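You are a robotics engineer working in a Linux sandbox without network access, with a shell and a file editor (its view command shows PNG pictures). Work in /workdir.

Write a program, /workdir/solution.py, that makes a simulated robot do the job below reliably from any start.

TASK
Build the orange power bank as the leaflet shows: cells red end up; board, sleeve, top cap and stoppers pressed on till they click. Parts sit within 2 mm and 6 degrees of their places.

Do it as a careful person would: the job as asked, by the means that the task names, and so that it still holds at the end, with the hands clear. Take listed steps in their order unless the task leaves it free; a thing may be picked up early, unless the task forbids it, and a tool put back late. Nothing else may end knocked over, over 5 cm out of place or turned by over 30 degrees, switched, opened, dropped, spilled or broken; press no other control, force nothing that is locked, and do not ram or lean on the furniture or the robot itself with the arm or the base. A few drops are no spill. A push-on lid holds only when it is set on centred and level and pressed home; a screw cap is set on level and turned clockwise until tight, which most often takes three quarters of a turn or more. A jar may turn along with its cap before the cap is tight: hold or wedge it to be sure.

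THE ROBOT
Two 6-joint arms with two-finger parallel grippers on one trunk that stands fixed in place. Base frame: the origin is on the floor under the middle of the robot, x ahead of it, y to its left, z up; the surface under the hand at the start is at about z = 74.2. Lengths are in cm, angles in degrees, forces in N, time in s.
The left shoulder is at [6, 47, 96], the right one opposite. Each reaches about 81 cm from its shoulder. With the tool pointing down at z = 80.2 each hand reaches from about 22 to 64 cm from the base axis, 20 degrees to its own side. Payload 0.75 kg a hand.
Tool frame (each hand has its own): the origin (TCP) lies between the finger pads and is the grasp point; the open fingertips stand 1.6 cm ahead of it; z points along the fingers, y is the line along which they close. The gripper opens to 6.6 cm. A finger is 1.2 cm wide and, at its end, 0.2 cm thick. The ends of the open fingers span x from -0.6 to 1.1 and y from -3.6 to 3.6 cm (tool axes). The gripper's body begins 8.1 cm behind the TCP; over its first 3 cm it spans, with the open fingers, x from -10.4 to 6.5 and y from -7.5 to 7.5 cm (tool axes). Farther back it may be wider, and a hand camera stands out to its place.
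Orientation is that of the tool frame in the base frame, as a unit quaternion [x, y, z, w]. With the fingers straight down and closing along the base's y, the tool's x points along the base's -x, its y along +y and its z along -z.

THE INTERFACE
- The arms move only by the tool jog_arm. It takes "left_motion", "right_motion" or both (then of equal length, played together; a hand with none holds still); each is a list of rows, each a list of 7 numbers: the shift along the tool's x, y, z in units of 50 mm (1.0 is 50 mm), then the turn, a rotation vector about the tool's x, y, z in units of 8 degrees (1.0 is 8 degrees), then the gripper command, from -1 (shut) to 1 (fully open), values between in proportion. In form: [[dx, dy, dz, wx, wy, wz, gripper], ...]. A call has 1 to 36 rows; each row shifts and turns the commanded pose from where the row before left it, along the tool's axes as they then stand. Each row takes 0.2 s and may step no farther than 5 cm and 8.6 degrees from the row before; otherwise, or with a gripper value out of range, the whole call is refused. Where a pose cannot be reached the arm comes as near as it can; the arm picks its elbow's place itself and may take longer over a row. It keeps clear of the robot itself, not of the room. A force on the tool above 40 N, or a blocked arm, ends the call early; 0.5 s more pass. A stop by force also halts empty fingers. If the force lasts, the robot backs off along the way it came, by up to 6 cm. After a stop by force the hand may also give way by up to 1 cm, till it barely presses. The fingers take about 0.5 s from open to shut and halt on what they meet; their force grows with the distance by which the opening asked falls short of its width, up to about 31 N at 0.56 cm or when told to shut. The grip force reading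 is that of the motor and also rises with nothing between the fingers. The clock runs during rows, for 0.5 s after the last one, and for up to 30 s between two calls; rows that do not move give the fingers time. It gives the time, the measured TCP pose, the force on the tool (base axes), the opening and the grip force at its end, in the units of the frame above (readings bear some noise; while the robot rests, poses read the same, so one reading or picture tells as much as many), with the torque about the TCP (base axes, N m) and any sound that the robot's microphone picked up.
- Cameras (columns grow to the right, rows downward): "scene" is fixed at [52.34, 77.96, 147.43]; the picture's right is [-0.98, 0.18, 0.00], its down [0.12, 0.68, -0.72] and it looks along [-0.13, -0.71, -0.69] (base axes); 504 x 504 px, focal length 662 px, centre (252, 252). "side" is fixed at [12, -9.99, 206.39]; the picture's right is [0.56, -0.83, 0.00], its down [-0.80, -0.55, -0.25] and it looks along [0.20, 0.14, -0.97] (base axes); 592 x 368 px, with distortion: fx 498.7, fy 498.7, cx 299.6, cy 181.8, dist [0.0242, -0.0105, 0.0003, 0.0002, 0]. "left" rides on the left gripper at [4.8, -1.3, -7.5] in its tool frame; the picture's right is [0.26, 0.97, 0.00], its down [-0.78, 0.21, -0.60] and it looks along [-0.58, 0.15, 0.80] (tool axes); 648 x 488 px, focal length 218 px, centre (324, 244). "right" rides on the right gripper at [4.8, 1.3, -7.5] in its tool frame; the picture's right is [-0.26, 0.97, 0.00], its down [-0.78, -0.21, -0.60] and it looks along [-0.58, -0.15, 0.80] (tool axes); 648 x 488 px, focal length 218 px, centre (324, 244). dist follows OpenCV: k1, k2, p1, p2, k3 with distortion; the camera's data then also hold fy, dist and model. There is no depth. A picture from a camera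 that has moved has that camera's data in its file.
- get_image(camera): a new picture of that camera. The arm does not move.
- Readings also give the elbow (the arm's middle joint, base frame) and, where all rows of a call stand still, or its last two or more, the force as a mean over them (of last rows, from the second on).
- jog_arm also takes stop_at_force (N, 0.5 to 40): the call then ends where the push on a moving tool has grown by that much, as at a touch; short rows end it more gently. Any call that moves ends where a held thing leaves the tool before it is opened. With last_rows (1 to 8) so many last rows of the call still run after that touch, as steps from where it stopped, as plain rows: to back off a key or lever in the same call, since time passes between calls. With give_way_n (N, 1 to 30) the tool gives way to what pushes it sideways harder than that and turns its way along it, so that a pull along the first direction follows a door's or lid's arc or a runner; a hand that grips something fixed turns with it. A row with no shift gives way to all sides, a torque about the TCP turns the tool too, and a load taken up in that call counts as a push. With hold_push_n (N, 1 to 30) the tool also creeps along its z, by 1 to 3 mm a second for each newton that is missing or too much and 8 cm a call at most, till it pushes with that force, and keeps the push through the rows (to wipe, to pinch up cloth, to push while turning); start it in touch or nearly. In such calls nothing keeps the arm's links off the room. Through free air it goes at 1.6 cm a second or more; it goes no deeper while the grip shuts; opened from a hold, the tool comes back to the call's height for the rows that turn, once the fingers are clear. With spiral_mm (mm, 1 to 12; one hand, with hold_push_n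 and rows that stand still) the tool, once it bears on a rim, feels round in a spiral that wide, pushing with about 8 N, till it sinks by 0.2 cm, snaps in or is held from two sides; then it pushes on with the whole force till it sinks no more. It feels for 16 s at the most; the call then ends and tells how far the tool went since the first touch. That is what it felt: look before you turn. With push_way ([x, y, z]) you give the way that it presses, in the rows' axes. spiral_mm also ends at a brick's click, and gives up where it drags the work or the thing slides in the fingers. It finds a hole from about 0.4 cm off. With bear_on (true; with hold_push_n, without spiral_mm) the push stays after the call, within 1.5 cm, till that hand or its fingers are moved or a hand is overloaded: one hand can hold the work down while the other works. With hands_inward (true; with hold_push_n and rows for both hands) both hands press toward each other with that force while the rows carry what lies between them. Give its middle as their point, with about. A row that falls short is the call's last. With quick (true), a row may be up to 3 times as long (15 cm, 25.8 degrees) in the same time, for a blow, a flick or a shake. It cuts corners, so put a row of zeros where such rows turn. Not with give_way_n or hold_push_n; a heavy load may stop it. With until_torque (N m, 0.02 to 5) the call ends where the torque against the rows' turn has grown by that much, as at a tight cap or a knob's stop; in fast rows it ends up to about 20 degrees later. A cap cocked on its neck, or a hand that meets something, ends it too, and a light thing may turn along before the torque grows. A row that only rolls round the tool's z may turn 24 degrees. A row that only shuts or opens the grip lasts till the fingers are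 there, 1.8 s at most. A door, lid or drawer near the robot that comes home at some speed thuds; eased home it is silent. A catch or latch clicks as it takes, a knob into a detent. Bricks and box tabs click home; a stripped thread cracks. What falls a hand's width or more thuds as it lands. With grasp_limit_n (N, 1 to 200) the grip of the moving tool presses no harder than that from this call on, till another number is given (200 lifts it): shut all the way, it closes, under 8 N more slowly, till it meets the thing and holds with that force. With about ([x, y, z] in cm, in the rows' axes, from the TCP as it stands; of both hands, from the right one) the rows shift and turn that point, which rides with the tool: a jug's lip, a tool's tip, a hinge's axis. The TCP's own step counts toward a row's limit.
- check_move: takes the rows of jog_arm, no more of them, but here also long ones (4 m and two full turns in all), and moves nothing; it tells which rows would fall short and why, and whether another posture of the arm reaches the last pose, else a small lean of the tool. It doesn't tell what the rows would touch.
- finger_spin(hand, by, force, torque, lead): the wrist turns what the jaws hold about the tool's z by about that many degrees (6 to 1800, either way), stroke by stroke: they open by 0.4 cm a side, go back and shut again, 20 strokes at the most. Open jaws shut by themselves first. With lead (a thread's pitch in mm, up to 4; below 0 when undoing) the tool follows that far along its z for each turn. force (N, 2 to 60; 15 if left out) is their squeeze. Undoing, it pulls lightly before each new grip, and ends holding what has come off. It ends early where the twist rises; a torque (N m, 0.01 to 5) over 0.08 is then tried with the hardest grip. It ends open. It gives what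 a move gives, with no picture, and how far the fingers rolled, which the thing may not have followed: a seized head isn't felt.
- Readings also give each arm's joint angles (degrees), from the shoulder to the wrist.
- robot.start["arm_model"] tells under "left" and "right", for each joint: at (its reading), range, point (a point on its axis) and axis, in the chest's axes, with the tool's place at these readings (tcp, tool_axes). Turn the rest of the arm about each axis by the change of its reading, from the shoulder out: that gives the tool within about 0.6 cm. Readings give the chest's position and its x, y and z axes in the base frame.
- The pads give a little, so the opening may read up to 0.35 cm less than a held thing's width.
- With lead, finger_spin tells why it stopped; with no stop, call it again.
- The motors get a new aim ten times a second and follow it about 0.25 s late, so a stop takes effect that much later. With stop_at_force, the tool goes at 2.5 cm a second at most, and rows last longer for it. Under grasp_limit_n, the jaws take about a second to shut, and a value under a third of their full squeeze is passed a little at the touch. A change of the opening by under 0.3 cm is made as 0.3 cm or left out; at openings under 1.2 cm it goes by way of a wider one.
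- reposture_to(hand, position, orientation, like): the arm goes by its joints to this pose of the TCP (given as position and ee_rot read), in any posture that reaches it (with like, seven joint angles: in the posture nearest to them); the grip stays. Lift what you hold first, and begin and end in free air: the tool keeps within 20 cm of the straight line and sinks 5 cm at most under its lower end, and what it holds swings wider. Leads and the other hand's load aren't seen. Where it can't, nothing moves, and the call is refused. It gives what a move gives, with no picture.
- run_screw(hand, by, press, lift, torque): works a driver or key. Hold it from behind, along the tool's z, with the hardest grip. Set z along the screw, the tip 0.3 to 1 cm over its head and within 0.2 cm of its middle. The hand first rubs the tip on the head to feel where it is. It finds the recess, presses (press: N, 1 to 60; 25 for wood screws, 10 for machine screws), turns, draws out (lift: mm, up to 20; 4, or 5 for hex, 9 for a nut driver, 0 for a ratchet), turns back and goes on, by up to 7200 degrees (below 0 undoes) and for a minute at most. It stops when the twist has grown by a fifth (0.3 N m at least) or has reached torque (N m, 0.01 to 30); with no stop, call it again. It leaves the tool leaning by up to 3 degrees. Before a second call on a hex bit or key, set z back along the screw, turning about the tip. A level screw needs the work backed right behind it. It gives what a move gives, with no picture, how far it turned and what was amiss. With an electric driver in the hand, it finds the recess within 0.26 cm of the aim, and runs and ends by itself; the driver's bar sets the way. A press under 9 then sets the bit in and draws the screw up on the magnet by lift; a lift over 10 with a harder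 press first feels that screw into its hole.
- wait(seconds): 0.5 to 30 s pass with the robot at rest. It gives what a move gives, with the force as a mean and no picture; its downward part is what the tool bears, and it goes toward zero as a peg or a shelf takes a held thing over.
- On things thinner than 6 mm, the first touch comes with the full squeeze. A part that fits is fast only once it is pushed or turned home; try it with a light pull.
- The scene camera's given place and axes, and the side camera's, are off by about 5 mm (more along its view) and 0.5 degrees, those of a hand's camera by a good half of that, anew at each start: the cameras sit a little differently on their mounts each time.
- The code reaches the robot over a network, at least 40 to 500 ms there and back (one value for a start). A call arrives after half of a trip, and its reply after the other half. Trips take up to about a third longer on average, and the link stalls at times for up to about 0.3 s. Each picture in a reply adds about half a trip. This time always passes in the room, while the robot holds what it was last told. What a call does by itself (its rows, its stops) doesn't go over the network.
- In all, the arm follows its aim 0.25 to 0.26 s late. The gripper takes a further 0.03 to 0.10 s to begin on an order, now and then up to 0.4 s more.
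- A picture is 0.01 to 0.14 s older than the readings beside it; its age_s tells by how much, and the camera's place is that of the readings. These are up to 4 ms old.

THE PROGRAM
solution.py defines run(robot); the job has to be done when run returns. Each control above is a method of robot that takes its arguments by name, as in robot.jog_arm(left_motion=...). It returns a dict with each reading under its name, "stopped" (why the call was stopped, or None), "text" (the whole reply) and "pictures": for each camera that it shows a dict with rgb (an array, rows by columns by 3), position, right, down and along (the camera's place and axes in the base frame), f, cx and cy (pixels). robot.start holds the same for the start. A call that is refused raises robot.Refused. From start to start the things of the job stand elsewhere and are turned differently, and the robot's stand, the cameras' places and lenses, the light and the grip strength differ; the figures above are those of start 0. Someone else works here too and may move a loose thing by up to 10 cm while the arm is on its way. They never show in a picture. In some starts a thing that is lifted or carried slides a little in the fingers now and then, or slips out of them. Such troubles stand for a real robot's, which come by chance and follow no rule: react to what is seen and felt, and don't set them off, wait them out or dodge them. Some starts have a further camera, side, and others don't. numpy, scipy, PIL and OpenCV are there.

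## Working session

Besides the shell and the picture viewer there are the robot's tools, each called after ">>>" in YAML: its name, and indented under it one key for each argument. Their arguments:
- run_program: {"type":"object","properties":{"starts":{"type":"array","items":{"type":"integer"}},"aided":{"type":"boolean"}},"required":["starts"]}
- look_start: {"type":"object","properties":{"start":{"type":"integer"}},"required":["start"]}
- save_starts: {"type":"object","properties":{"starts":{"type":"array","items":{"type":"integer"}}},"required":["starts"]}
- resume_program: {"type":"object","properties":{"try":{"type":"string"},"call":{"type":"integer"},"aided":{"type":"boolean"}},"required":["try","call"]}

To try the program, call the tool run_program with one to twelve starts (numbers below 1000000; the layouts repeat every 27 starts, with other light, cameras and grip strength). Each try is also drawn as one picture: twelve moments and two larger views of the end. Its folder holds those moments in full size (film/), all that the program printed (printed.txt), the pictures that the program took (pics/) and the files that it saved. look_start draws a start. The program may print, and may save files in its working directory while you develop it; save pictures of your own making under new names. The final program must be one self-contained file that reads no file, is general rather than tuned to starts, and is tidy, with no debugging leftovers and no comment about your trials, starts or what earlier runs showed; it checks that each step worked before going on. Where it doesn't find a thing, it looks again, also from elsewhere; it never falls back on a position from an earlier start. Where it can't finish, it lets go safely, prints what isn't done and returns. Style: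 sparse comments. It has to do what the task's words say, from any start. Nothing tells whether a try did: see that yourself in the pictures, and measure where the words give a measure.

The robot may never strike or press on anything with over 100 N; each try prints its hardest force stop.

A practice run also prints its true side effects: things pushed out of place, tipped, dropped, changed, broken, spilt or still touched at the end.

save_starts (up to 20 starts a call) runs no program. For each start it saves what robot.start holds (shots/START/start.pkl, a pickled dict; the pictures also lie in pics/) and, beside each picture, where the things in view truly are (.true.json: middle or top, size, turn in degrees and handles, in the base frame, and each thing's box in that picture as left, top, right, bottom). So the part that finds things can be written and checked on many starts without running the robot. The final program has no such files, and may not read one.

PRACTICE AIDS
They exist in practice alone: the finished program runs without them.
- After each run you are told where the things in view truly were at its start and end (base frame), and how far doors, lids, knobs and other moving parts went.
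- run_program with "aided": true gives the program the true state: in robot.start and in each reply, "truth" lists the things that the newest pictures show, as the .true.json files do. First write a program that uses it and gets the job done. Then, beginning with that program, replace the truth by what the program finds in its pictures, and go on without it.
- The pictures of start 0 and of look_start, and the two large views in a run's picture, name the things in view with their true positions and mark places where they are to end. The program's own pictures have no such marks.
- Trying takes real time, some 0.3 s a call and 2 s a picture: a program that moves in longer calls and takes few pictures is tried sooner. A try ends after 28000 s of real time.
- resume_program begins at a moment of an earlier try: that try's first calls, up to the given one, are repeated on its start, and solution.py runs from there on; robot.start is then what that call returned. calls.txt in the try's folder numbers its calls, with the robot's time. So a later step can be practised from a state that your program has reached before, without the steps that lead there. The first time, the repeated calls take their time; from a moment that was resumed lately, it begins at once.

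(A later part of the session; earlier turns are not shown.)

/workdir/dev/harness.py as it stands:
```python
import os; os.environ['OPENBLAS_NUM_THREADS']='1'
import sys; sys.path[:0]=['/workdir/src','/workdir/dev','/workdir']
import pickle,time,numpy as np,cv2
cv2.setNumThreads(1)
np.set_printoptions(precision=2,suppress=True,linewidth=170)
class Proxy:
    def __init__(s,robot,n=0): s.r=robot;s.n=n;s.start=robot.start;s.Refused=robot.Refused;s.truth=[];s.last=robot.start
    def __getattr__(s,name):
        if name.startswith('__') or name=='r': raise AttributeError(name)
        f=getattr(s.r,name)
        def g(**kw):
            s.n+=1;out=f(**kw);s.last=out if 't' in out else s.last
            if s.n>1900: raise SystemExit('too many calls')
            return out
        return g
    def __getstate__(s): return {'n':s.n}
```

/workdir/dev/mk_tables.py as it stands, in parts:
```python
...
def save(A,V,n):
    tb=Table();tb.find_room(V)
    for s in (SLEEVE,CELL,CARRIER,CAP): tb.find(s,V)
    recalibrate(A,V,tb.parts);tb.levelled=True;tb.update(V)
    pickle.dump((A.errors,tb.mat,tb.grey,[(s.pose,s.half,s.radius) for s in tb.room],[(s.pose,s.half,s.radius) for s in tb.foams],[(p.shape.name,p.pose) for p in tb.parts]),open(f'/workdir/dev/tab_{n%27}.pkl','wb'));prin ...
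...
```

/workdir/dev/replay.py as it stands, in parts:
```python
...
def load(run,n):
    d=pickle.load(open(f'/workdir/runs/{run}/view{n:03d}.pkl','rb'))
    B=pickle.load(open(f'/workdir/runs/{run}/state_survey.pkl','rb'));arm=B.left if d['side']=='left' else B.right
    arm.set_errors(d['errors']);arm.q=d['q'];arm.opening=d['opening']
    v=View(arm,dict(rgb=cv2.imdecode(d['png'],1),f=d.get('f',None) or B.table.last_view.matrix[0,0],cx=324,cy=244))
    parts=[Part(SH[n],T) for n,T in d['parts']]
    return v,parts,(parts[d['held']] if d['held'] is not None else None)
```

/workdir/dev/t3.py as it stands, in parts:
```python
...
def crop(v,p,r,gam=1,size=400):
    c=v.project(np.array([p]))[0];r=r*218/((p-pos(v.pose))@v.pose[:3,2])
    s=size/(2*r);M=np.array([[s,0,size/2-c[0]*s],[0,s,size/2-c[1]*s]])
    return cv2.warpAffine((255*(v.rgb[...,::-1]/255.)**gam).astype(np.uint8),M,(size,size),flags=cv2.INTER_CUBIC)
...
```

```bash
cd /workdir && ls runs/030_start109 | head -20; python - <<'EOF'
import json,glob
f=glob.glob('/workdir/shots/1/pics/*scene.true.json')
d=json.load(open(f[0]))
for t in d if isinstance(d,list) else d.get('things',[]):
    if t['centre'][1]>-10: print(t['name'],t['centre'],t['size'],t['yaw'],t.get('tilt'))
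EOF
python - <<'EOF'
from PIL import Image
import glob
f=glob.glob('/workdir/shots/1/pics/*scene.png')[0]
Image.open(f).crop((140,150,400,350)).resize((1040,800),Image.LANCZOS).save('/workdir/v/s1.png')
EOF
```

```text
calls.txt
dbg_018_inspect139730449669312.jpg
dbg_018_inspect139730486817616.jpg
dbg_018_inspect139730486818000.jpg
dbg_018_inspect139730492175856.jpg
dbg_022_inspect139730449735312.jpg
dbg_022_inspect139730450433520.jpg
dbg_022_inspect139730486914240.jpg
dbg_022_inspect139730762349168.jpg
dbg_023_see.jpg
dbg_024_held.jpg
dbg_025_held.jpg
dbg_025_stack.jpg
dbg_031_placed.jpg
dbg_031_stack.jpg
dbg_032_see.jpg
dbg_033_held.jpg
dbg_034_held.jpg
dbg_034_stack.jpg
dbg_035_held.jpg
cell carrier [39.0, 13.7, 75.4] [7.4, 5.2, 2.4] 165.0 0
lithium cell [49.5, 37.7, 77.4] [1.8, 1.8, 6.5] 157.0 0
lithium cell [50.2, 27.3, 77.4] [1.8, 1.8, 6.5] 17.0 0
lithium cell [49.1, 5.8, 77.4] [1.8, 1.8, 6.5] -83.0 0
lithium cell [41.7, 41.8, 77.4] [1.8, 1.8, 6.5] -75.0 0
lithium cell [34.4, 39.4, 77.4] [1.8, 1.8, 6.5] 136.0 0
lithium cell [36.7, 7.4, 77.4] [1.8, 1.8, 6.5] -94.0 0
contact frame [43.5, -3.8, 74.8] [6.9, 4.7, 1.2] 92.0 0
charger board [30.0, -5.9, 75.0] [5.6, 3.0, 1.6] -165.0 0
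case sleeve [53.8, 14.1, 76.8] [7.4, 5.2, 8.7] -70.0 90
top cap [26.7, 6.1, 74.7] [7.4, 5.2, 1.0] 161.0 0
dust stopper [37.7, 33.1, 74.8] [1.0, 1.8, 1.2] 150.0 0
dust stopper [53.4, 5.8, 74.8] [1.0, 1.8, 1.2] 57.0 0
```

View /workdir/v/s1.png

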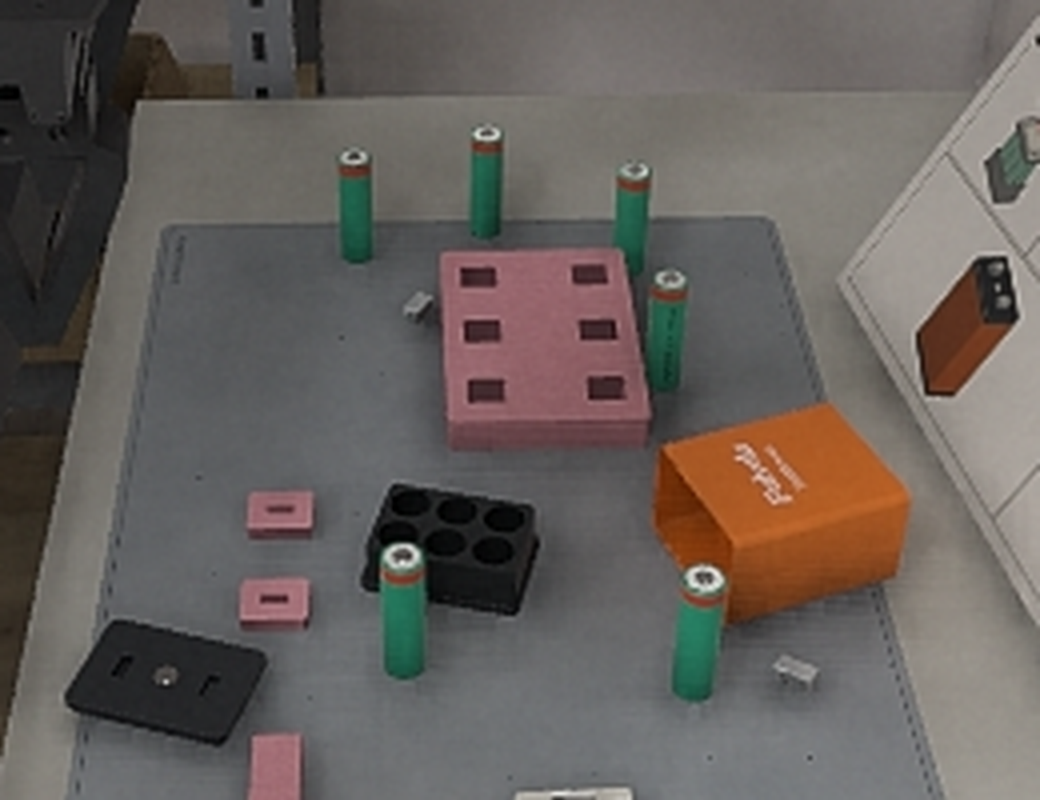

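```bash
cd /workdir && python build.py dbg 8 1500 && python -c "import ast;ast.parse(open('solution.py').read())"
```

```text
2291 lines
```

>>> run_program:
  starts: [135,136,137,138,139,140,141,142,143]
  aided: true

```text
start 135: the program ran to its end; ended at 1303 s after 668 calls; force stops 0; side effects: none; picture: runs/031_start135/film.png
truly, at the start (base frame, cm): cell carrier middle [31.9, -4.6, 75.4], turned 33.0 degrees; lithium cell middle [55.4, 36.9, 77.4], turned 174.0 degrees; lithium cell middle [55.4, 26.2, 77.4], turned 161.0 degrees; lithium cell middle [55.2, 20.1, 77.4], turned 93.0 degrees; lithium cell middle [46.3, 39.5, 77.4], turned 140.0 degrees; lithium cell middle [30.8, 27.9, 77.4], turned 52.0 degrees; lithium cell middle [42.0, 20.9, 77.4], turned -39.0 degrees; contact frame middle [50.4, -1.7, 74.8], turned -148.0 degrees; charger board middle [28.3, 10.7, 75.5], turned -25.0 degrees; case sleeve middle [54.3, 9.3, 76.8], turned 95.0 degrees; top cap middle [42.5, 9.8, 74.7], turned 162.0 degrees; dust stopper middle [41.7, -3.8, 74.8], turned 25.0 degrees; dust stopper middle [56.0, 16.1, 74.8], turned -92.0 degrees; upper cover middle [28.5, -14.0, 74.7], turned -90.0 degrees; back shell middle [45.5, -14.5, 75.1], turned -90.0 degrees; lower cover middle [28.5, -24.0, 74.7], turned -90.0 degrees
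truly, at the end (base frame, cm): cell carrier middle [34.1, 33.8, 75.4], turned -89.0 degrees; lithium cell middle [35.2, 31.5, 77.9], turned 169.0 degrees; lithium cell middle [33.0, 36.0, 77.9], turned -150.0 degrees; lithium cell middle [35.2, 36.0, 77.9], turned -108.0 degrees; lithium cell middle [35.2, 33.8, 77.9], turned 55.0 degrees; lithium cell middle [33.0, 31.5, 77.9], turned -56.0 degrees; contact frame middle [34.1, 33.7, 81.3], turned 91.0 degrees; charger board middle [34.1, 33.7, 82.5], turned -88.0 degrees; case sleeve middle [34.1, 33.8, 79.1], turned -89.0 degrees; top cap middle [34.1, 33.8, 83.4], turned 91.0 degrees; dust stopper middle [34.1, 31.8, 84.0], turned 90.0 degrees; dust stopper middle [34.1, 35.8, 84.0], turned -89.0 degrees; speaker box middle [28.5, -37.0, 75.2], turned -90.0 degrees; camera window middle [28.0, -31.0, 75.1], turned -90.0 degrees; lower cover middle [28.5, -24.0, 74.7], turned -90.0 degrees; board cleaner bottle middle [15.0, 71.3, 103.4], turned 0.0 degrees
The power bank is built.
END calls 668 t 1302.7 cpu 375

start 136: the program ran to its end; ended at 756 s after 353 calls; force stops 0; side effects: none; picture: runs/031_start136/film.png
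truly, at the start (base frame, cm): cell carrier middle [39.0, 13.7, 75.4], turned 165.0 degrees; lithium cell middle [49.5, 37.7, 77.4], turned 157.0 degrees; lithium cell middle [50.2, 27.3, 77.4], turned 17.0 degrees; lithium cell middle [49.1, 5.8, 77.4], turned -83.0 degrees; lithium cell middle [41.7, 41.7, 77.4], turned -75.0 degrees; lithium cell middle [34.4, 39.4, 77.4], turned 136.0 degrees; lithium cell middle [36.8, 7.4, 77.4], turned -94.0 degrees; contact frame middle [43.5, -3.8, 74.8], turned 92.0 degrees; charger board middle [30.0, -5.9, 75.0], turned -165.0 degrees; case sleeve middle [53.8, 14.1, 76.8], turned -70.0 degrees; top cap middle [26.7, 6.1, 74.7], turned 161.0 degrees; dust stopper middle [37.7, 33.1, 74.8], turned 150.0 degrees; dust stopper middle [53.4, 5.8, 74.8], turned 57.0 degrees; upper cover middle [28.5, -14.0, 74.7], turned -90.0 degrees; back shell middle [45.5, -14.5, 75.1], turned -90.0 degrees; lower cover middle [28.5, -24.0, 74.7], turned -90.0 degrees
truly, at the end (base frame, cm): cell carrier middle [39.4, 13.2, 75.4], turned 166.0 degrees; lithium cell middle [39.1, 12.2, 77.9], turned 126.0 degrees; lithium cell middle [41.3, 11.6, 77.9], turned 28.0 degrees; lithium cell middle [41.8, 13.7, 77.9], turned -174.0 degrees; lithium cell middle [37.0, 12.7, 77.9], turned 98.0 degrees; lithium cell middle [37.6, 14.8, 77.9], turned 87.0 degrees; lithium cell middle [39.7, 14.2, 77.9], turned 51.0 degrees; contact frame middle [39.4, 13.2, 81.3], turned 165.0 degrees; charger board middle [39.4, 13.2, 82.5], turned 166.0 degrees; case sleeve middle [54.5, 14.3, 76.8], turned -66.0 degrees; top cap middle [26.7, 6.1, 74.7], turned 161.0 degrees; dust stopper middle [37.7, 33.1, 74.8], turned 150.0 degrees; dust stopper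 middle [53.4, 5.8, 74.8], turned 57.0 degrees; leaflet middle [73.3, 16.5, 87.3], turned -82.0 degrees; back shell middle [45.5, -14.5, 75.1], turned -90.0 degrees; speaker box middle [28.5, -37.0, 75.2], turned -90.0 degrees
too many failures
END calls 353 t 755.5 cpu 126

start 137: the program ran to its end; ended at 708 s after 280 calls; force stops 0; side effects: none; picture: runs/031_start137/film.png
truly, at the start (base frame, cm): cell carrier middle [50.7, 20.3, 75.4], turned -93.0 degrees; lithium cell middle [61.0, 40.4, 77.4], turned -6.0 degrees; lithium cell middle [59.8, 35.0, 77.4], turned -157.0 degrees; lithium cell middle [61.8, 25.4, 77.4], turned -96.0 degrees; lithium cell middle [49.5, 51.3, 74.9], turned 2.0 degrees; lithium cell middle [33.4, 45.9, 77.4], turned 78.0 degrees; lithium cell middle [42.8, 15.4, 77.4], turned 11.0 degrees; contact frame middle [33.8, 27.6, 74.8], turned -63.0 degrees; charger board middle [62.2, 17.0, 75.0], turned -151.0 degrees; case sleeve middle [54.9, 1.6, 76.8], turned -77.0 degrees; top cap middle [36.1, 39.4, 74.7], turned -23.0 degrees; dust stopper middle [54.9, 43.8, 74.8], turned -125.0 degrees; dust stopper middle [43.8, 20.5, 74.8], turned 59.0 degrees; upper cover middle [33.5, -9.0, 74.7], turned -90.0 degrees; lower cover middle [33.5, -19.0, 74.7], turned -90.0 degrees; back shell middle [50.5, -9.5, 75.1], turned -90.0 degrees
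truly, at the end (base frame, cm): cell carrier middle [50.8, 20.3, 75.4], turned -91.0 degrees; lithium cell middle [51.9, 20.2, 77.9], turned 7.0 degrees; lithium cell middle [49.8, 22.5, 77.9], turned -62.0 degrees; lithium cell middle [51.9, 18.1, 77.9], turned -122.0 degrees; lithium cell middle [40.8, 45.1, 77.4], turned 133.0 degrees; lithium cell middle [49.7, 18.1, 77.9], turned -11.0 degrees; lithium cell middle [49.7, 20.3, 77.9], turned 25.0 degrees; contact frame middle [33.8, 27.6, 74.8], turned -63.0 degrees; charger board middle [62.2, 17.0, 75.0], turned -151.0 degrees; case sleeve middle [54.9, 1.6, 76.8], turned -77.0 degrees; top cap middle [36.1, 39.4, 74.7], turned -23.0 degrees; dust stopper middle [54.9, 43.8, 74.8], turned -125.0 degrees; dust stopper middle [43.8, 20.5, 74.8], turned 59.0 degrees; board cleaner bottle middle [20.0, 76.3, 103.4], turned 0.0 degrees; speaker box middle [33.5, -32.0, 75.2], turned -90.0 degrees; camera window middle [33.0, -26.0, 75.1], turned -90.0 degrees
too many failures
END calls 280 t 703.3 cpu 322

start 138: the program ran to its end; ended at 787 s after 481 calls; force stops 0; side effects: none; picture: runs/031_start138/film.png
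truly, at the start (base frame, cm): cell carrier middle [39.5, 17.4, 75.4], turned 106.0 degrees; lithium cell middle [50.5, 41.2, 77.4], turned 141.0 degrees; lithium cell middle [49.8, 18.3, 77.4], turned -106.0 degrees; lithium cell middle [56.9, 16.8, 77.4], turned 72.0 degrees; lithium cell middle [46.1, 38.1, 77.4], turned 162.0 degrees; lithium cell middle [27.2, 21.4, 77.4], turned -76.0 degrees; lithium cell middle [28.3, 14.5, 77.4], turned 9.0 degrees; contact frame middle [43.7, 6.6, 74.8], turned -14.0 degrees; charger board middle [32.6, 8.2, 75.5], turned -36.0 degrees; case sleeve middle [54.0, -2.3, 76.8], turned -60.0 degrees; top cap middle [39.9, 42.7, 74.7], turned -106.0 degrees; dust stopper middle [34.7, 1.9, 74.8], turned 169.0 degrees; dust stopper middle [24.4, 27.3, 74.8], turned 36.0 degrees; upper cover middle [28.5, -14.0, 74.7], turned -90.0 degrees; back shell middle [45.5, -14.5, 75.1], turned -90.0 degrees; lower cover middle [28.5, -24.0, 74.7], turned -90.0 degrees
truly, at the end (base frame, cm): cell carrier middle [39.6, 17.1, 75.4], turned 106.0 degrees; lithium cell middle [38.0, 19.0, 77.9], turned -96.0 degrees; lithium cell middle [40.1, 19.6, 77.9], turned -42.0 degrees; lithium cell middle [40.7, 17.4, 77.9], turned -172.0 degrees; lithium cell middle [39.2, 14.7, 77.9], turned -94.0 degrees; lithium cell middle [38.6, 16.9, 77.9], turned 27.0 degrees; contact frame middle [39.6, 17.2, 81.3], turned -74.0 degrees; charger board middle [39.6, 17.2, 82.5], turned 106.0 degrees; case sleeve middle [39.6, 17.1, 79.1], turned 106.0 degrees; top cap middle [39.6, 17.1, 83.4], turned 105.0 degrees; dust stopper middle [40.2, 15.2, 84.0], turned 106.0 degrees; dust stopper middle [39.1, 19.1, 84.0], turned -70.0 degrees; speaker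 box middle [28.5, -37.0, 75.2], turned -90.0 degrees; camera window middle [28.0, -31.0, 75.1], turned -90.0 degrees; lower cover middle [28.5, -24.0, 74.7], turned -90.0 degrees; flex cable middle [40.0, -24.0, 74.8], turned -90.0 degrees
The power bank is built.
END calls 481 t 787.3 cpu 122

start 139: the program ran to its end; ended at 1736 s after 803 calls; force stops 0; side effects: bk stop0 is still touched; picture: runs/031_start139/film.png
truly, at the start (base frame, cm): cell carrier middle [53.9, -3.7, 75.4], turned -165.0 degrees; lithium cell middle [49.2, 37.9, 77.4], turned 5.0 degrees; lithium cell middle [46.7, 20.9, 77.4], turned 171.0 degrees; lithium cell middle [44.6, 13.6, 77.4], turned 169.0 degrees; lithium cell middle [42.4, 39.4, 77.4], turned -149.0 degrees; lithium cell middle [31.7, 23.0, 77.4], turned 95.0 degrees; lithium cell middle [27.6, 22.7, 77.4], turned -57.0 degrees; contact frame middle [34.9, -4.7, 74.8], turned -167.0 degrees; charger board middle [45.1, 6.9, 75.0], turned -131.0 degrees; case sleeve middle [57.8, 19.4, 76.8], turned -120.0 degrees; top cap middle [27.7, 31.7, 74.7], turned 133.0 degrees; dust stopper middle [43.3, 0.8, 74.8], turned 152.0 degrees; dust stopper middle [59.1, 7.5, 74.7], turned 89.0 degrees; upper cover middle [28.5, -14.0, 74.7], turned -90.0 degrees; back shell middle [45.5, -14.5, 75.1], turned -90.0 degrees; flex cable middle [40.0, -24.0, 74.8], turned -90.0 degrees
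truly, at the end (base frame, cm): cell carrier middle [25.3, -1.7, 75.4], turned -76.0 degrees; lithium cell middle [24.8, -4.0, 77.9], turned 119.0 degrees; lithium cell middle [24.2, -1.9, 77.9], turned 115.0 degrees; lithium cell middle [26.4, -1.4, 77.9], turned -135.0 degrees; lithium cell middle [26.9, -3.5, 77.9], turned -44.0 degrees; lithium cell middle [25.8, 0.7, 77.9], turned -134.0 degrees; contact frame middle [25.3, -1.7, 81.3], turned 103.0 degrees; charger board middle [25.3, -1.7, 82.5], turned -76.0 degrees; case sleeve middle [25.3, -1.7, 79.1], turned 103.0 degrees; top cap middle [25.3, -1.7, 83.4], turned 103.0 degrees; dust stopper middle [29.3, 0.9, 86.2], turned -38.0 degrees; dust stopper middle [59.1, 7.5, 74.7], turned 89.0 degrees; upper cover middle [28.5, -14.0, 74.7], turned -90.0 degrees; back shell middle [45.5, -14.5, 75.1], turned -90.0 degrees; lower cover middle [28.5, -24.0, 74.7], turned -90.0 degrees; flex cable middle [40.0, -24.0, 74.8], turned -90.0 degrees
too many failures
END calls 803 t 1735.2 cpu 505

start 140: the program ran to its end; ended at 917 s after 527 calls; force stops 0; side effects: none; picture: runs/031_start140/film.png
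truly, at the start (base frame, cm): cell carrier middle [55.5, -2.9, 75.4], turned 105.0 degrees; lithium cell middle [55.8, 34.2, 77.4], turned 18.0 degrees; lithium cell middle [52.1, 28.1, 77.4], turned -165.0 degrees; lithium cell middle [48.5, -7.2, 77.4], turned -54.0 degrees; lithium cell middle [35.1, 42.8, 77.4], turned -118.0 degrees; lithium cell middle [38.0, 29.0, 77.4], turned -162.0 degrees; lithium cell middle [42.3, 19.4, 77.4], turned 149.0 degrees; contact frame middle [27.3, 24.2, 74.8], turned -177.0 degrees; charger board middle [34.4, -2.6, 75.4], turned -51.0 degrees; case sleeve middle [56.4, 16.3, 76.8], turned -123.0 degrees; top cap middle [44.8, 11.9, 74.7], turned 116.0 degrees; dust stopper middle [34.9, 22.5, 74.8], turned -157.0 degrees; dust stopper middle [37.4, 4.9, 74.8], turned -148.0 degrees; upper cover middle [28.5, -14.0, 74.7], turned -90.0 degrees; back shell middle [45.5, -14.5, 75.1], turned -90.0 degrees; lower cover middle [28.5, -24.0, 74.7], turned -90.0 degrees
truly, at the end (base frame, cm): cell carrier middle [37.8, 11.0, 75.4], turned 104.0 degrees; lithium cell middle [39.4, 9.1, 77.9], turned -93.0 degrees; lithium cell middle [36.7, 10.7, 77.9], turned 166.0 degrees; lithium cell middle [38.3, 13.4, 77.9], turned -133.0 degrees; lithium cell middle [38.8, 11.3, 77.9], turned -96.0 degrees; lithium cell middle [37.2, 8.6, 77.9], turned 141.0 degrees; lithium cell middle [36.2, 12.9, 77.9], turned -83.0 degrees; contact frame middle [37.8, 11.0, 81.3], turned 104.0 degrees; charger board middle [37.8, 11.0, 82.5], turned -75.0 degrees; case sleeve middle [37.8, 11.0, 79.1], turned 104.0 degrees; top cap middle [37.8, 11.0, 83.4], turned 104.0 degrees; dust stopper middle [38.2, 9.1, 84.0], turned -80.0 degrees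; dust stopper middle [37.2, 13.0, 84.0], turned -76.0 degrees; speaker box middle [28.5, -37.0, 75.2], turned -90.0 degrees; camera window middle [28.0, -31.0, 75.1], turned -90.0 degrees; lower cover middle [28.5, -24.0, 74.7], turned -90.0 degrees
The power bank is built.
END calls 527 t 916.9 cpu 139

start 141: the program ran to its end; ended at 1142 s after 525 calls; force stops 0; side effects: none; picture: runs/031_start141/film.png
truly, at the start (base frame, cm): cell carrier middle [45.9, 17.2, 75.4], turned -125.0 degrees; lithium cell middle [61.4, 46.5, 74.9], turned 178.0 degrees; lithium cell middle [54.2, 19.2, 77.4], turned -70.0 degrees; lithium cell middle [49.1, 4.3, 77.4], turned -38.0 degrees; lithium cell middle [35.2, 26.5, 77.4], turned 27.0 degrees; lithium cell middle [36.8, 22.0, 77.4], turned 106.0 degrees; lithium cell middle [30.7, 22.7, 77.4], turned 177.0 degrees; contact frame middle [42.4, 1.8, 74.8], turned -73.0 degrees; charger board middle [42.6, -6.7, 75.0], turned -154.0 degrees; case sleeve middle [57.3, 2.9, 76.8], turned 89.0 degrees; top cap middle [38.2, 34.2, 74.7], turned -176.0 degrees; dust stopper middle [29.1, 2.5, 74.8], turned -42.0 degrees; dust stopper middle [57.5, 14.2, 74.8], turned -80.0 degrees; upper cover middle [33.5, -14.0, 74.7], turned -90.0 degrees; lower cover middle [33.5, -24.0, 74.7], turned -90.0 degrees; back shell middle [50.5, -14.5, 75.1], turned -90.0 degrees
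truly, at the end (base frame, cm): cell carrier middle [46.5, 16.7, 75.4], turned -125.0 degrees; lithium cell middle [48.7, 17.9, 77.9], turned -29.0 degrees; lithium cell middle [47.5, 16.1, 77.9], turned -68.0 degrees; lithium cell middle [46.2, 14.3, 77.9], turned 112.0 degrees; lithium cell middle [44.4, 15.5, 77.9], turned -68.0 degrees; lithium cell middle [45.7, 17.4, 77.9], turned 112.0 degrees; lithium cell middle [46.9, 19.2, 77.9], turned -73.0 degrees; contact frame middle [46.5, 16.7, 81.3], turned -125.0 degrees; case sleeve middle [46.5, 16.7, 79.1], turned -125.0 degrees; top cap middle [46.5, 16.7, 83.4], turned 55.0 degrees; dust stopper middle [45.4, 15.1, 84.0], turned -125.0 degrees; dust stopper middle [47.7, 18.4, 84.0], turned 58.0 degrees; speaker box middle [33.5, -37.0, 75.2], turned -90.0 degrees; camera window middle [33.0, -31.0, 75.1], turned -90.0 degrees; board cleaner bottle middle [20.0, 71.3, 103.4], turned 0.0 degrees; lower cover middle [33.5, -24.0, 74.7], turned -90.0 degrees
The power bank is built.
END calls 525 t 1141.7 cpu 128

start 142: the program ran to its end; ended at 2288 s after 1178 calls; force stops 0; side effects: none; picture: runs/031_start142/film.png
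truly, at the start (base frame, cm): cell carrier middle [33.2, 33.3, 75.4], turned -108.0 degrees; lithium cell middle [45.7, 38.6, 77.4], turned 68.0 degrees; lithium cell middle [47.0, 29.5, 77.4], turned -50.0 degrees; lithium cell middle [57.2, 22.2, 77.4], turned 4.0 degrees; lithium cell middle [34.9, 41.9, 77.4], turned 92.0 degrees; lithium cell middle [34.6, 21.3, 77.4], turned 81.0 degrees; lithium cell middle [26.5, 16.6, 77.4], turned 38.0 degrees; contact frame middle [42.5, 18.4, 74.8], turned -88.0 degrees; charger board middle [41.4, 8.8, 75.0], turned -170.0 degrees; case sleeve middle [44.0, -1.3, 76.8], turned -105.0 degrees; top cap middle [55.9, 35.2, 74.7], turned 76.0 degrees; dust stopper middle [46.9, 6.0, 74.8], turned 32.0 degrees; dust stopper middle [59.4, 6.0, 74.5], turned -9.0 degrees; upper cover middle [28.5, -14.0, 74.7], turned -90.0 degrees; back shell middle [45.5, -14.5, 75.1], turned -90.0 degrees; flex cable middle [40.0, -24.0, 74.8], turned -90.0 degrees
truly, at the end (base frame, cm): cell carrier middle [35.9, 35.6, 75.4], turned -81.0 degrees; lithium cell middle [34.5, 37.5, 77.9], turned 178.0 degrees; lithium cell middle [34.8, 35.4, 77.9], turned -24.0 degrees; lithium cell middle [37.3, 33.6, 77.9], turned 155.0 degrees; lithium cell middle [36.6, 37.9, 77.9], turned 145.0 degrees; lithium cell middle [35.2, 33.3, 77.9], turned 41.0 degrees; lithium cell middle [37.0, 35.7, 77.9], turned 65.0 degrees; contact frame middle [35.9, 35.6, 81.3], turned -81.0 degrees; charger board middle [35.9, 35.6, 82.5], turned -81.0 degrees; case sleeve middle [35.9, 35.6, 79.1], turned 99.0 degrees; top cap middle [35.9, 35.6, 83.4], turned 99.0 degrees; dust stopper middle [35.5, 37.4, 84.5], turned -81.0 degrees; dust stopper middle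 [59.4, 6.0, 74.5], turned -9.0 degrees; speaker box middle [28.5, -37.0, 75.2], turned -90.0 degrees; camera window middle [28.0, -31.0, 75.1], turned -90.0 degrees; board cleaner cap middle [15.0, 71.3, 111.6], turned 0.0 degrees
Stopped: the stack is not where it was. Not done: stopper 2.
END calls 1178 t 2287.5 cpu 928

start 143: the program ran to its end; ended at 1439 s after 736 calls; force stops 0; side effects: none; picture: runs/031_start143/film.png
truly, at the start (base frame, cm): cell carrier middle [50.4, 9.6, 75.4], turned -52.0 degrees; lithium cell middle [58.8, 39.6, 77.4], turned -142.0 degrees; lithium cell middle [60.2, 33.9, 77.4], turned 102.0 degrees; lithium cell middle [58.5, 22.7, 77.4], turned -37.0 degrees; lithium cell middle [50.6, 40.2, 77.4], turned -23.0 degrees; lithium cell middle [43.0, 32.2, 77.4], turned 161.0 degrees; lithium cell middle [38.7, 16.2, 77.4], turned 135.0 degrees; contact frame middle [39.6, 8.7, 74.8], turned -117.0 degrees; charger board middle [36.3, 0.1, 75.7], turned -99.0 degrees; case sleeve middle [52.7, -2.3, 76.8], turned -55.0 degrees; top cap middle [35.7, 37.3, 74.7], turned 149.0 degrees; dust stopper middle [29.2, 24.6, 74.8], turned 90.0 degrees; dust stopper middle [58.1, 6.2, 74.8], turned -167.0 degrees; upper cover middle [33.5, -14.0, 74.7], turned -90.0 degrees; lower cover middle [33.5, -24.0, 74.7], turned -90.0 degrees; back shell middle [50.5, -14.5, 75.1], turned -90.0 degrees
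truly, at the end (base frame, cm): cell carrier middle [39.5, 21.9, 75.4], turned -13.0 degrees; lithium cell middle [39.7, 23.0, 77.9], turned -70.0 degrees; lithium cell middle [41.8, 22.5, 77.9], turned 63.0 degrees; lithium cell middle [37.5, 23.5, 77.9], turned -78.0 degrees; lithium cell middle [41.4, 20.4, 77.9], turned -23.0 degrees; lithium cell middle [39.2, 20.8, 77.9], turned 177.0 degrees; lithium cell middle [37.0, 21.3, 77.9], turned 155.0 degrees; contact frame middle [39.4, 21.9, 81.3], turned -13.0 degrees; charger board middle [39.4, 21.9, 82.5], turned -13.0 degrees; case sleeve middle [39.5, 21.9, 79.1], turned 167.0 degrees; top cap middle [39.5, 21.9, 83.4], turned -13.0 degrees; dust stopper middle [41.4, 21.4, 84.0], turned 166.0 degrees; dust stopper middle [15.6, 65.0, 10.6], turned 179.0 degrees; speaker box middle [33.5, -37.0, 75.2], turned -90.0 degrees; camera window middle [33.0, -31.0, 75.1], turned -90.0 degrees; lower cover middle [33.5, -24.0, 74.7], turned -90.0 degrees
too many failures
END calls 736 t 1439.0 cpu 318
```

```bash
cd /workdir && ./sm 031 | cut -c1-150
```

```text
--- runs/031_start135
40:== restage carrier left 12.3 [32.27 -4.84 74.2 ] -> [33.5 34.25 74.2 ] [0. 0. 1.] lean 6 skew 0
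49:== cell 1 0.8 [42.48 20.78 74.2 ] lean 0 1.8 0.0
53: TEXT stopped in row 5 (left hand): the held thing left the tool
54:!! cell 1 the cell did not come up with the hand
90:== cell 1 0.8 [31.24 27.78 74.2 ] lean 0 1.8 0.0
105:== cell 2 1.6 [46.83 39.42 74.2 ] lean 0 1.8 0.0
109: TEXT stopped in row 5 (left hand): the held thing left the tool
110:!! cell 2 the cell did not come up with the hand
124:== cell 2 1.6 [46.85 39.05 74.24] lean 0 1.8 0.0
190:== restage cell left 39.1 [50.87 13.36 75.13] -> [55.34 35.61 75.1 ] [0. 1. 0.] lean 24 skew 0
198:== restage cell left 12.6 [55.4 35.46 75.1 ] -> [47. 16.25 74.2 ] [0. 0. 1.] lean 36 skew 0
225:== restage frame right 18.6 [50.87 -1.9 74.2 ] -> [39.5 1.25 74.2 ] [0. 0. 1.] lean 18 skew 0
227:== restage frame right 18.5 [50.87 -1.9 74.2 ] -> [39.5 1.25 74.2 ] [0. 0. 1.] lean 18 skew 0
235:== contact frame 3.7 [39.74 1.66 74.27] lean 6 4.7 0.0
240: TEXT heard: thud | stopped in row 15 (left hand): the held thing left the tool
241:!! contact frame the arm was stopped on its way
270:== restage frame left 9.3 [35.6 23.4 74.28] -> [27.5 23.75 74.2 ] [0. 0. 1.] lean 6 skew 0
276: TEXT stopped in row 6 (left hand): the held thing left the tool
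277:!! contact frame the arm was stopped on its way
306:== contact frame 3.6 [34.98 26.61 74.58] lean 0 4.7 0.0
337:== restage sleeve right 60.3 [50.51 8.71 76.81] -> [48.87 -4.45 76.8 ] [0. 1. 0.] lean 45 skew 10
345:== restage sleeve left 21.7 [49.21 -3.8 76.9 ] -> [48.5 16.25 74.2 ] [0. 0. 1.] lean 45 skew 0
398:== stopper 1 3.9 [56.51 15.87 74.24] lean 6 1.0 0.0
402:!! stopper 1 the fingers missed the stopper
427:== stopper 1 3.9 [56.53 15.94 74.26] lean 6 1.8 0.0
--- runs/031_start136
173:== restage sleeve left 47.7 [57.49 15.58 76.83] -> [27.28 23.43 76.8 ] [0. 1. 0.] lean 32 skew 20
177:!! sleeve the fingers missed the sleeve
184:!! sleeve the sleeve cannot be reached
191:!! sleeve the sleeve cannot be reached
198:!! sleeve the sleeve cannot be reached
205:!! sleeve the sleeve cannot be reached
212:!! sleeve the sleeve cannot be reached
219:!! sleeve the sleeve cannot be reached
226:!! sleeve the sleeve cannot be reached
--- runs/031_start137
121:== restage cell left 17.0 [49.36 47.29 75.1 ] -> [40.25 44.75 74.2 ] [0. 0. 1.] lean 18 skew 0
122:!! cell 6 there is no clear way
150:== restage cell left 32.5 [49.36 47.36 75.05] -> [40.25 44.75 74.2 ] [0. 0. 1.] lean 18 skew 0
151:!! cell 6 there is no clear way
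179:== restage cell left 34.6 [49.41 47.36 75.05] -> [41.09 41.61 75.1 ] [0. 1. 0.] lean 6 skew 0
187:== restage cell left 13.1 [41.11 41.62 75.12] -> [38.75 31.25 74.2 ] [0. 0. 1.] lean 36 skew 0
188:!! cell 6 there is no clear way
216:== restage cell left 13.7 [41.12 41.56 75.13] -> [40.25 44.75 74.2 ] [0. 0. 1.] lean 42 skew 0
223: TEXT the left forearm leant on something, up to 6 N
225:== cell 6 4.6 [40.47 44.71 74.23] lean 6 1.8 0.0
226:!! cell 6 there is no clear way
228: TEXT the left forearm leant on something, up to 9 N
252:== cell 6 4.7 [40.48 44.66 74.22] lean 0 1.8 0.0
253:!! cell 6 there is no clear way
255: TEXT the left forearm leant on something, up to 7 N
274:== cell 6 4.9 [40.38 44.83 74.71] lean 6 1.8 0.0
275:!! cell 6 there is no clear way
277: TEXT the left forearm leant on something, up to 12 N
278: TEXT the left forearm leant on something, up to 5 N
302:== cell 6 6.2 [40.38 44.8 74.75] lean 6 1.8 0.0
303:!! cell 6 there is no clear way
328:== cell 6 7.7 [40.42 44.77 74.75] lean 18 1.8 0.0
329:!! cell 6 there is no clear way
--- runs/031_start138
172:== restage sleeve right 28.9 [57.48 -0.84 76.82] -> [44.9 3.35 74.2 ] [0. 0. 1.] lean 45 skew 0
174:== restage sleeve right 29.1 [57.48 -0.84 76.82] -> [44.9 3.35 74.2 ] [0. 0. 1.] lean 45 skew 0
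--- runs/031_start139
58:== restage carrier right 25.1 [55.27 -2.33 74.2 ] -> [26.3 -0.55 74.2 ] [0. 0. 1.] lean 24 skew 0
60:== restage carrier right 24.2 [55.27 -2.33 74.2 ] -> [26.3 -0.55 74.2 ] [0. 0. 1.] lean 18 skew 0
213:== restage sleeve left 44.7 [62.39 18.93 76.81] -> [55.57 16.62 76.8 ] [0. 1. 0.] lean 32 skew -10
257:== stopper 1 3.5 [44.46 2. 74.23] lean 6 1.8 0.0
261:!! stopper 1 the fingers missed the stopper
323:== stopper 1 4.0 [44.52 1.94 74.28] lean 0 1.0 0.0
327:!! stopper 1 the fingers missed the stopper
358:== stopper 1 18.2 [44.44 1.98 74.24] lean 6 1.0 0.0
362:!! stopper 1 the fingers missed the stopper
393:== restage stopper right 16.2 [44.49 1.93 74.27] -> [38.3 8.45 74.2 ] [0. 0. 1.] lean 18 skew 0
401:== stopper 1 2.3 [38.06 8.39 74.21] lean 0 1.8 0.0
426:!! stopper 1 the stopper does not go in
518:== stopper 1 2.3 [41.22 14.44 74.2 ] lean 0 1.8 0.0
523: TEXT stopped in row 20 (left hand): the held thing left the tool
524:!! stopper 1 the arm was stopped on its way
555:== restage stopper right 44.7 [35.48 -5.97 74.76] -> [41.14 0.37 74.7 ] [-1. 0. 0.] lean 12 skew 0
563:!! stopper 1 the stopper cannot be put down
571:!! stopper 1 the stopper cannot be put down
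579:!! stopper 1 the stopper cannot be put down
--- runs/031_start140
52:== restage carrier left 31.0 [56.43 -2.07 74.19] -> [27.35 6.35 74.2 ] [0. 0. 1.] lean 36 skew 20
175:== restage board left 7.8 [35.15 -2.03 74.66] -> [25.85 3.35 74.2 ] [0. 0. 1.] lean 3 skew 0
200:== restage sleeve left 44.1 [60.76 14.92 76.82] -> [29.22 27.65 76.8 ] [0. 1. 0.] lean 32 skew -10
224:== restage cap left 18.4 [45.44 12.64 74.2 ] -> [31.85 30.35 74.2 ] [0. 0. 1.] lean 0 skew 20
275:== restage stopper right 14.1 [38.12 5.48 74.23] -> [25.85 1.85 74.2 ] [0. 0. 1.] lean 24 skew 0
277:== restage stopper right 13.7 [38.12 5.48 74.23] -> [25.85 1.85 74.2 ] [0. 0. 1.] lean 24 skew 0
--- runs/031_start141
127:== restage cell left 19.3 [60.8 43.33 75.1 ] -> [58.55 39.05 74.2 ] [0. 0. 1.] lean 18 skew 0
128:!! cell 6 there is no clear way
153:== restage cell left 33.7 [60.89 43.36 75.12] -> [33.89 28.69 75.1 ] [-1. -0. 0.] lean 7 skew 0
161:== restage cell left 10.3 [33.99 28.61 75.12] -> [33.05 25.55 74.2 ] [0. 0. 1.] lean 36 skew 0
226:== restage sleeve left 45.7 [52.59 2.9 76.8 ] -> [31.92 21.35 76.8 ] [0. 1. 0.] lean 52 skew 0
234:== restage sleeve left 16.0 [31.98 21.57 76.9 ] -> [33.05 25.55 74.2 ] [0. 0. 1.] lean 45 skew 0
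295:== restage stopper left 18.1 [57.18 14.12 74.25] -> [36.05 31.55 74.2 ] [0. 0. 1.] lean 30 skew -20
--- runs/031_start142
184:== restage sleeve left 13.5 [48.16 -2.49 76.8 ] -> [40.4 12.05 74.2 ] [0. 0. 1.] lean 45 skew 0
253:== restage stopper left 11.5 [26.73 17.34 75.1 ] -> [40.15 13.48 74.2 ] [-0. 0. 1.] lean 36 skew 0
255:!! stopper 2 the stopper is not where it was
462:!! stopper 2 the stopper cannot be reached
643:== stopper 2 13.1 [33.27 31.88 84.17] lean 36 1.8 2.0
650:!! stopper 2 the stack is not where it was
653: TEXT heard: pop
664:== stopper 2 2.3 [40.53 13.59 74.2 ] lean 0 1.0 0.0
672:!! stopper 2 the stack is not where it was
683:== stopper 2 2.3 [40.7 14.28 74.2 ] lean 0 1.0 0.0
690:!! stopper 2 the stack is not where it was
700:== stopper 2 2.3 [40.34 13.59 74.19] lean 0 1.0 0.0
--- runs/031_start143
37:== restage carrier left 5.0 [50.94 8.94 74.2 ] -> [36.95 26.3 74.2 ] [0. 0. 1.] lean 6 skew 0
39:!! carrier the carrier is not where it was
55:== restage carrier left 4.5 [51.8 15.14 74.18] -> [36.95 26.3 74.2 ] [0. 0. 1.] lean 0 skew 0
163:== restage frame left 7.0 [40.03 8.16 74.18] -> [45.95 12.8 74.2 ] [0. 0. 1.] lean 6 skew 0
202:== restage sleeve right 25.5 [56.69 -0.62 76.81] -> [35.45 -0.7 74.2 ] [0. 0. 1.] lean 32 skew 0
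204:== restage sleeve right 25.6 [56.69 -0.62 76.81] -> [35.45 -0.7 74.2 ] [0. 0. 1.] lean 32 skew 0
212:== sleeve 3.7 [34.72 -0.11 74.23] lean 6 5.2 0.0
214:!! sleeve the sleeve is not where it was
229:== sleeve 3.8 [36.06 -0.08 74.52] lean 6 5.2 0.0
291:== stopper 2 11.7 [58.62 5.43 74.16] lean 36 1.0 0.0
295:!! stopper 2 the fingers missed the stopper
318:== restage stopper left 15.8 [58.69 5.43 74.06] -> [44.45 12.8 74.2 ] [0. 0. 1.] lean 39 skew -10
326:== stopper 2 14.8 [30.48 6.75 74.7 ] lean 42 1.8 2.0
352:!! stopper 2 the stopper does not go in
359:== stopper 2 2.5 [41.7 39.65 74.2 ] lean 0 1.0 0.0
380: TEXT heard: thud, thud
382: TEXT heard: thud
385:!! stopper 2 the stopper is not seen in its seat
414:== restage stopper left 28.2 [36.53 29.21 74.06] -> [41.45 39.8 74.2 ] [0. 0. 1.] lean 36 skew -30
418:!! stopper 2 the fingers missed the stopper
451:== restage stopper left 54.7 [35.53 27.45 74.69] -> [30.37 6.64 74.7 ] [-1. 0. 0.] lean 30 skew -30
455:!! stopper 2 the fingers missed the stopper
488:== restage stopper left 26.4 [36.71 25.04 74.19] -> [30.95 6.8 74.2 ] [0. 0. 1.] lean 18 skew -30
492:!! stopper 2 the fingers missed the stopper
```

```bash
cd /workdir && ./lg 031_start136 "restage sleeve" 22; echo; ./lg 031_start137 "restage cell" 8; ./lg 031_start137 "== restage cell left 13.7" 16; cat dev/vw.py
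```

```text
== restage sleeve left 47.7 [57.49 15.58 76.83] -> [27.28 23.43 76.8 ] [0. 1. 0.] lean 32 skew 20
  see sleeve #65 [-0.02 -0.01 -0.  ] [ 0.   0.3 -0. ] 0.92 69
  grip [ 0.21 -0.37  0.26] [-0.36 -0.14  0.25] 3.21 0.1
!!  sleeve the fingers missed the sleeve
   at call 277
     hint sleeve [54.08 14.33 76.8 ] [-0.01  1.   -0.  ] 0.85 333
!!  sleeve the sleeve cannot be reached
   at call 287
     hint sleeve [54.1  14.32 76.81] [-0.  1. -0.] 0.90 405
!!  sleeve the sleeve cannot be reached
   at call 298
     hint sleeve [54.09 14.31 76.82] [0. 1. 0.] 0.88 405
!!  sleeve the sleeve cannot be reached
   at call 309
     hint sleeve [54.08 14.31 76.78] [-0.  1.  0.] 0.91 404
!!  sleeve the sleeve cannot be reached
   at call 320
     hint sleeve [54.09 14.32 76.84] [-0.  1. -0.] 0.87 403
!!  sleeve the sleeve cannot be reached
   at call 331
     hint sleeve [54.1  14.33 76.81] [-0.01  1.   -0.  ] 0.91 400
!!  sleeve the sleeve cannot be reached

== restage cell left 17.0 [49.36 47.29 75.1 ] -> [40.25 44.75 74.2 ] [0. 0. 1.] lean 18 skew 0
!!  cell 6 there is no clear way
   at call 185
     hint cell [49.3  50.61 75.03] [-0.01  1.   -0.01] 0.62 335
     hint cell [49.31 50.61 75.03] [-0.02  1.   -0.01] 0.62 337
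     hint cell [49.24 52.29 77.45] [ 0.  0. -1.] 0.14 280
     hint cell [50.95 51.96 78.25] [-0.01  0.04 -1.  ] 0.06 289
     hint cell [51.27 48.73 77.45] [-0. -0. -1.] 0.04 288
== restage cell left 13.7 [41.12 41.56 75.13] -> [40.25 44.75 74.2 ] [0. 0. 1.] lean 42 skew 0
  see cell #65 [-0.05  0.11  0.04] [0.3 0.1 0.2] 0.76 106
  grip [-0.02 -0.03  0.03] [0.3  0.06 0.18] 1.69 33.0
  held cell #66 [-0.02  0.    0.02] [-0.5 -0.1  0.1] 0.84 63
  put (array([40.25, 44.75, 74.2 ]), array([0., 0., 1.]))
  held cell #67 [-0.    0.02  0.03] [ 0.1 -0.  -0. ] 0.62 63
   TEXT the left forearm leant on something, up to 6 N
  see cell #68 [-0.   -0.04  0.03] [0.3 0.2 0. ] 0.67 106
== cell 6 4.6 [40.47 44.71 74.23] lean 6 1.8 0.0
!!  cell 6 there is no clear way
   at call 256
   TEXT the left forearm leant on something, up to 9 N
     hint cell [40.48 44.65 77.47] [-0.01  0.    1.  ] 0.65 387
     hint cell [40.48 44.65 77.47] [-0.    0.01  1.  ] 0.65 391
     hint cell [40.69 43.79 75.1 ] [0. 1. 0.] 0.22 311
     hint cell [50.18 20.49 77.45] [0. 0. 1.] 0.00 0
# usage: vw.py run out cols scale items...   (item: N = raw view, Ntag = dbg picture)
import sys,glob,pickle,cv2,numpy as np
sys.path.insert(0,'/workdir')
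from mont import mont
run=glob.glob('/workdir/runs/'+sys.argv[1]+'*')[0];ims=[]
for it in sys.argv[5:]:
    if it.isdigit():
        im=cv2.imdecode(pickle.load(open(f'{run}/view{int(it):03d}.pkl','rb'))['png'],1)[...,::-1].copy()
    else:
        n=''.join(c for c in it if c.isdigit());tag=it[len(n):]
        im=cv2.imread(sorted(glob.glob(f'{run}/dbg_{int(n):03d}_{tag}*'))[0])
    cv2.putText(im,it,(3,18),0,.7,(0,255,255),2);ims.append(im)
mont(ims,'/workdir/v/'+sys.argv[2]+'.png',int(sys.argv[3]),float(sys.argv[4]))
```

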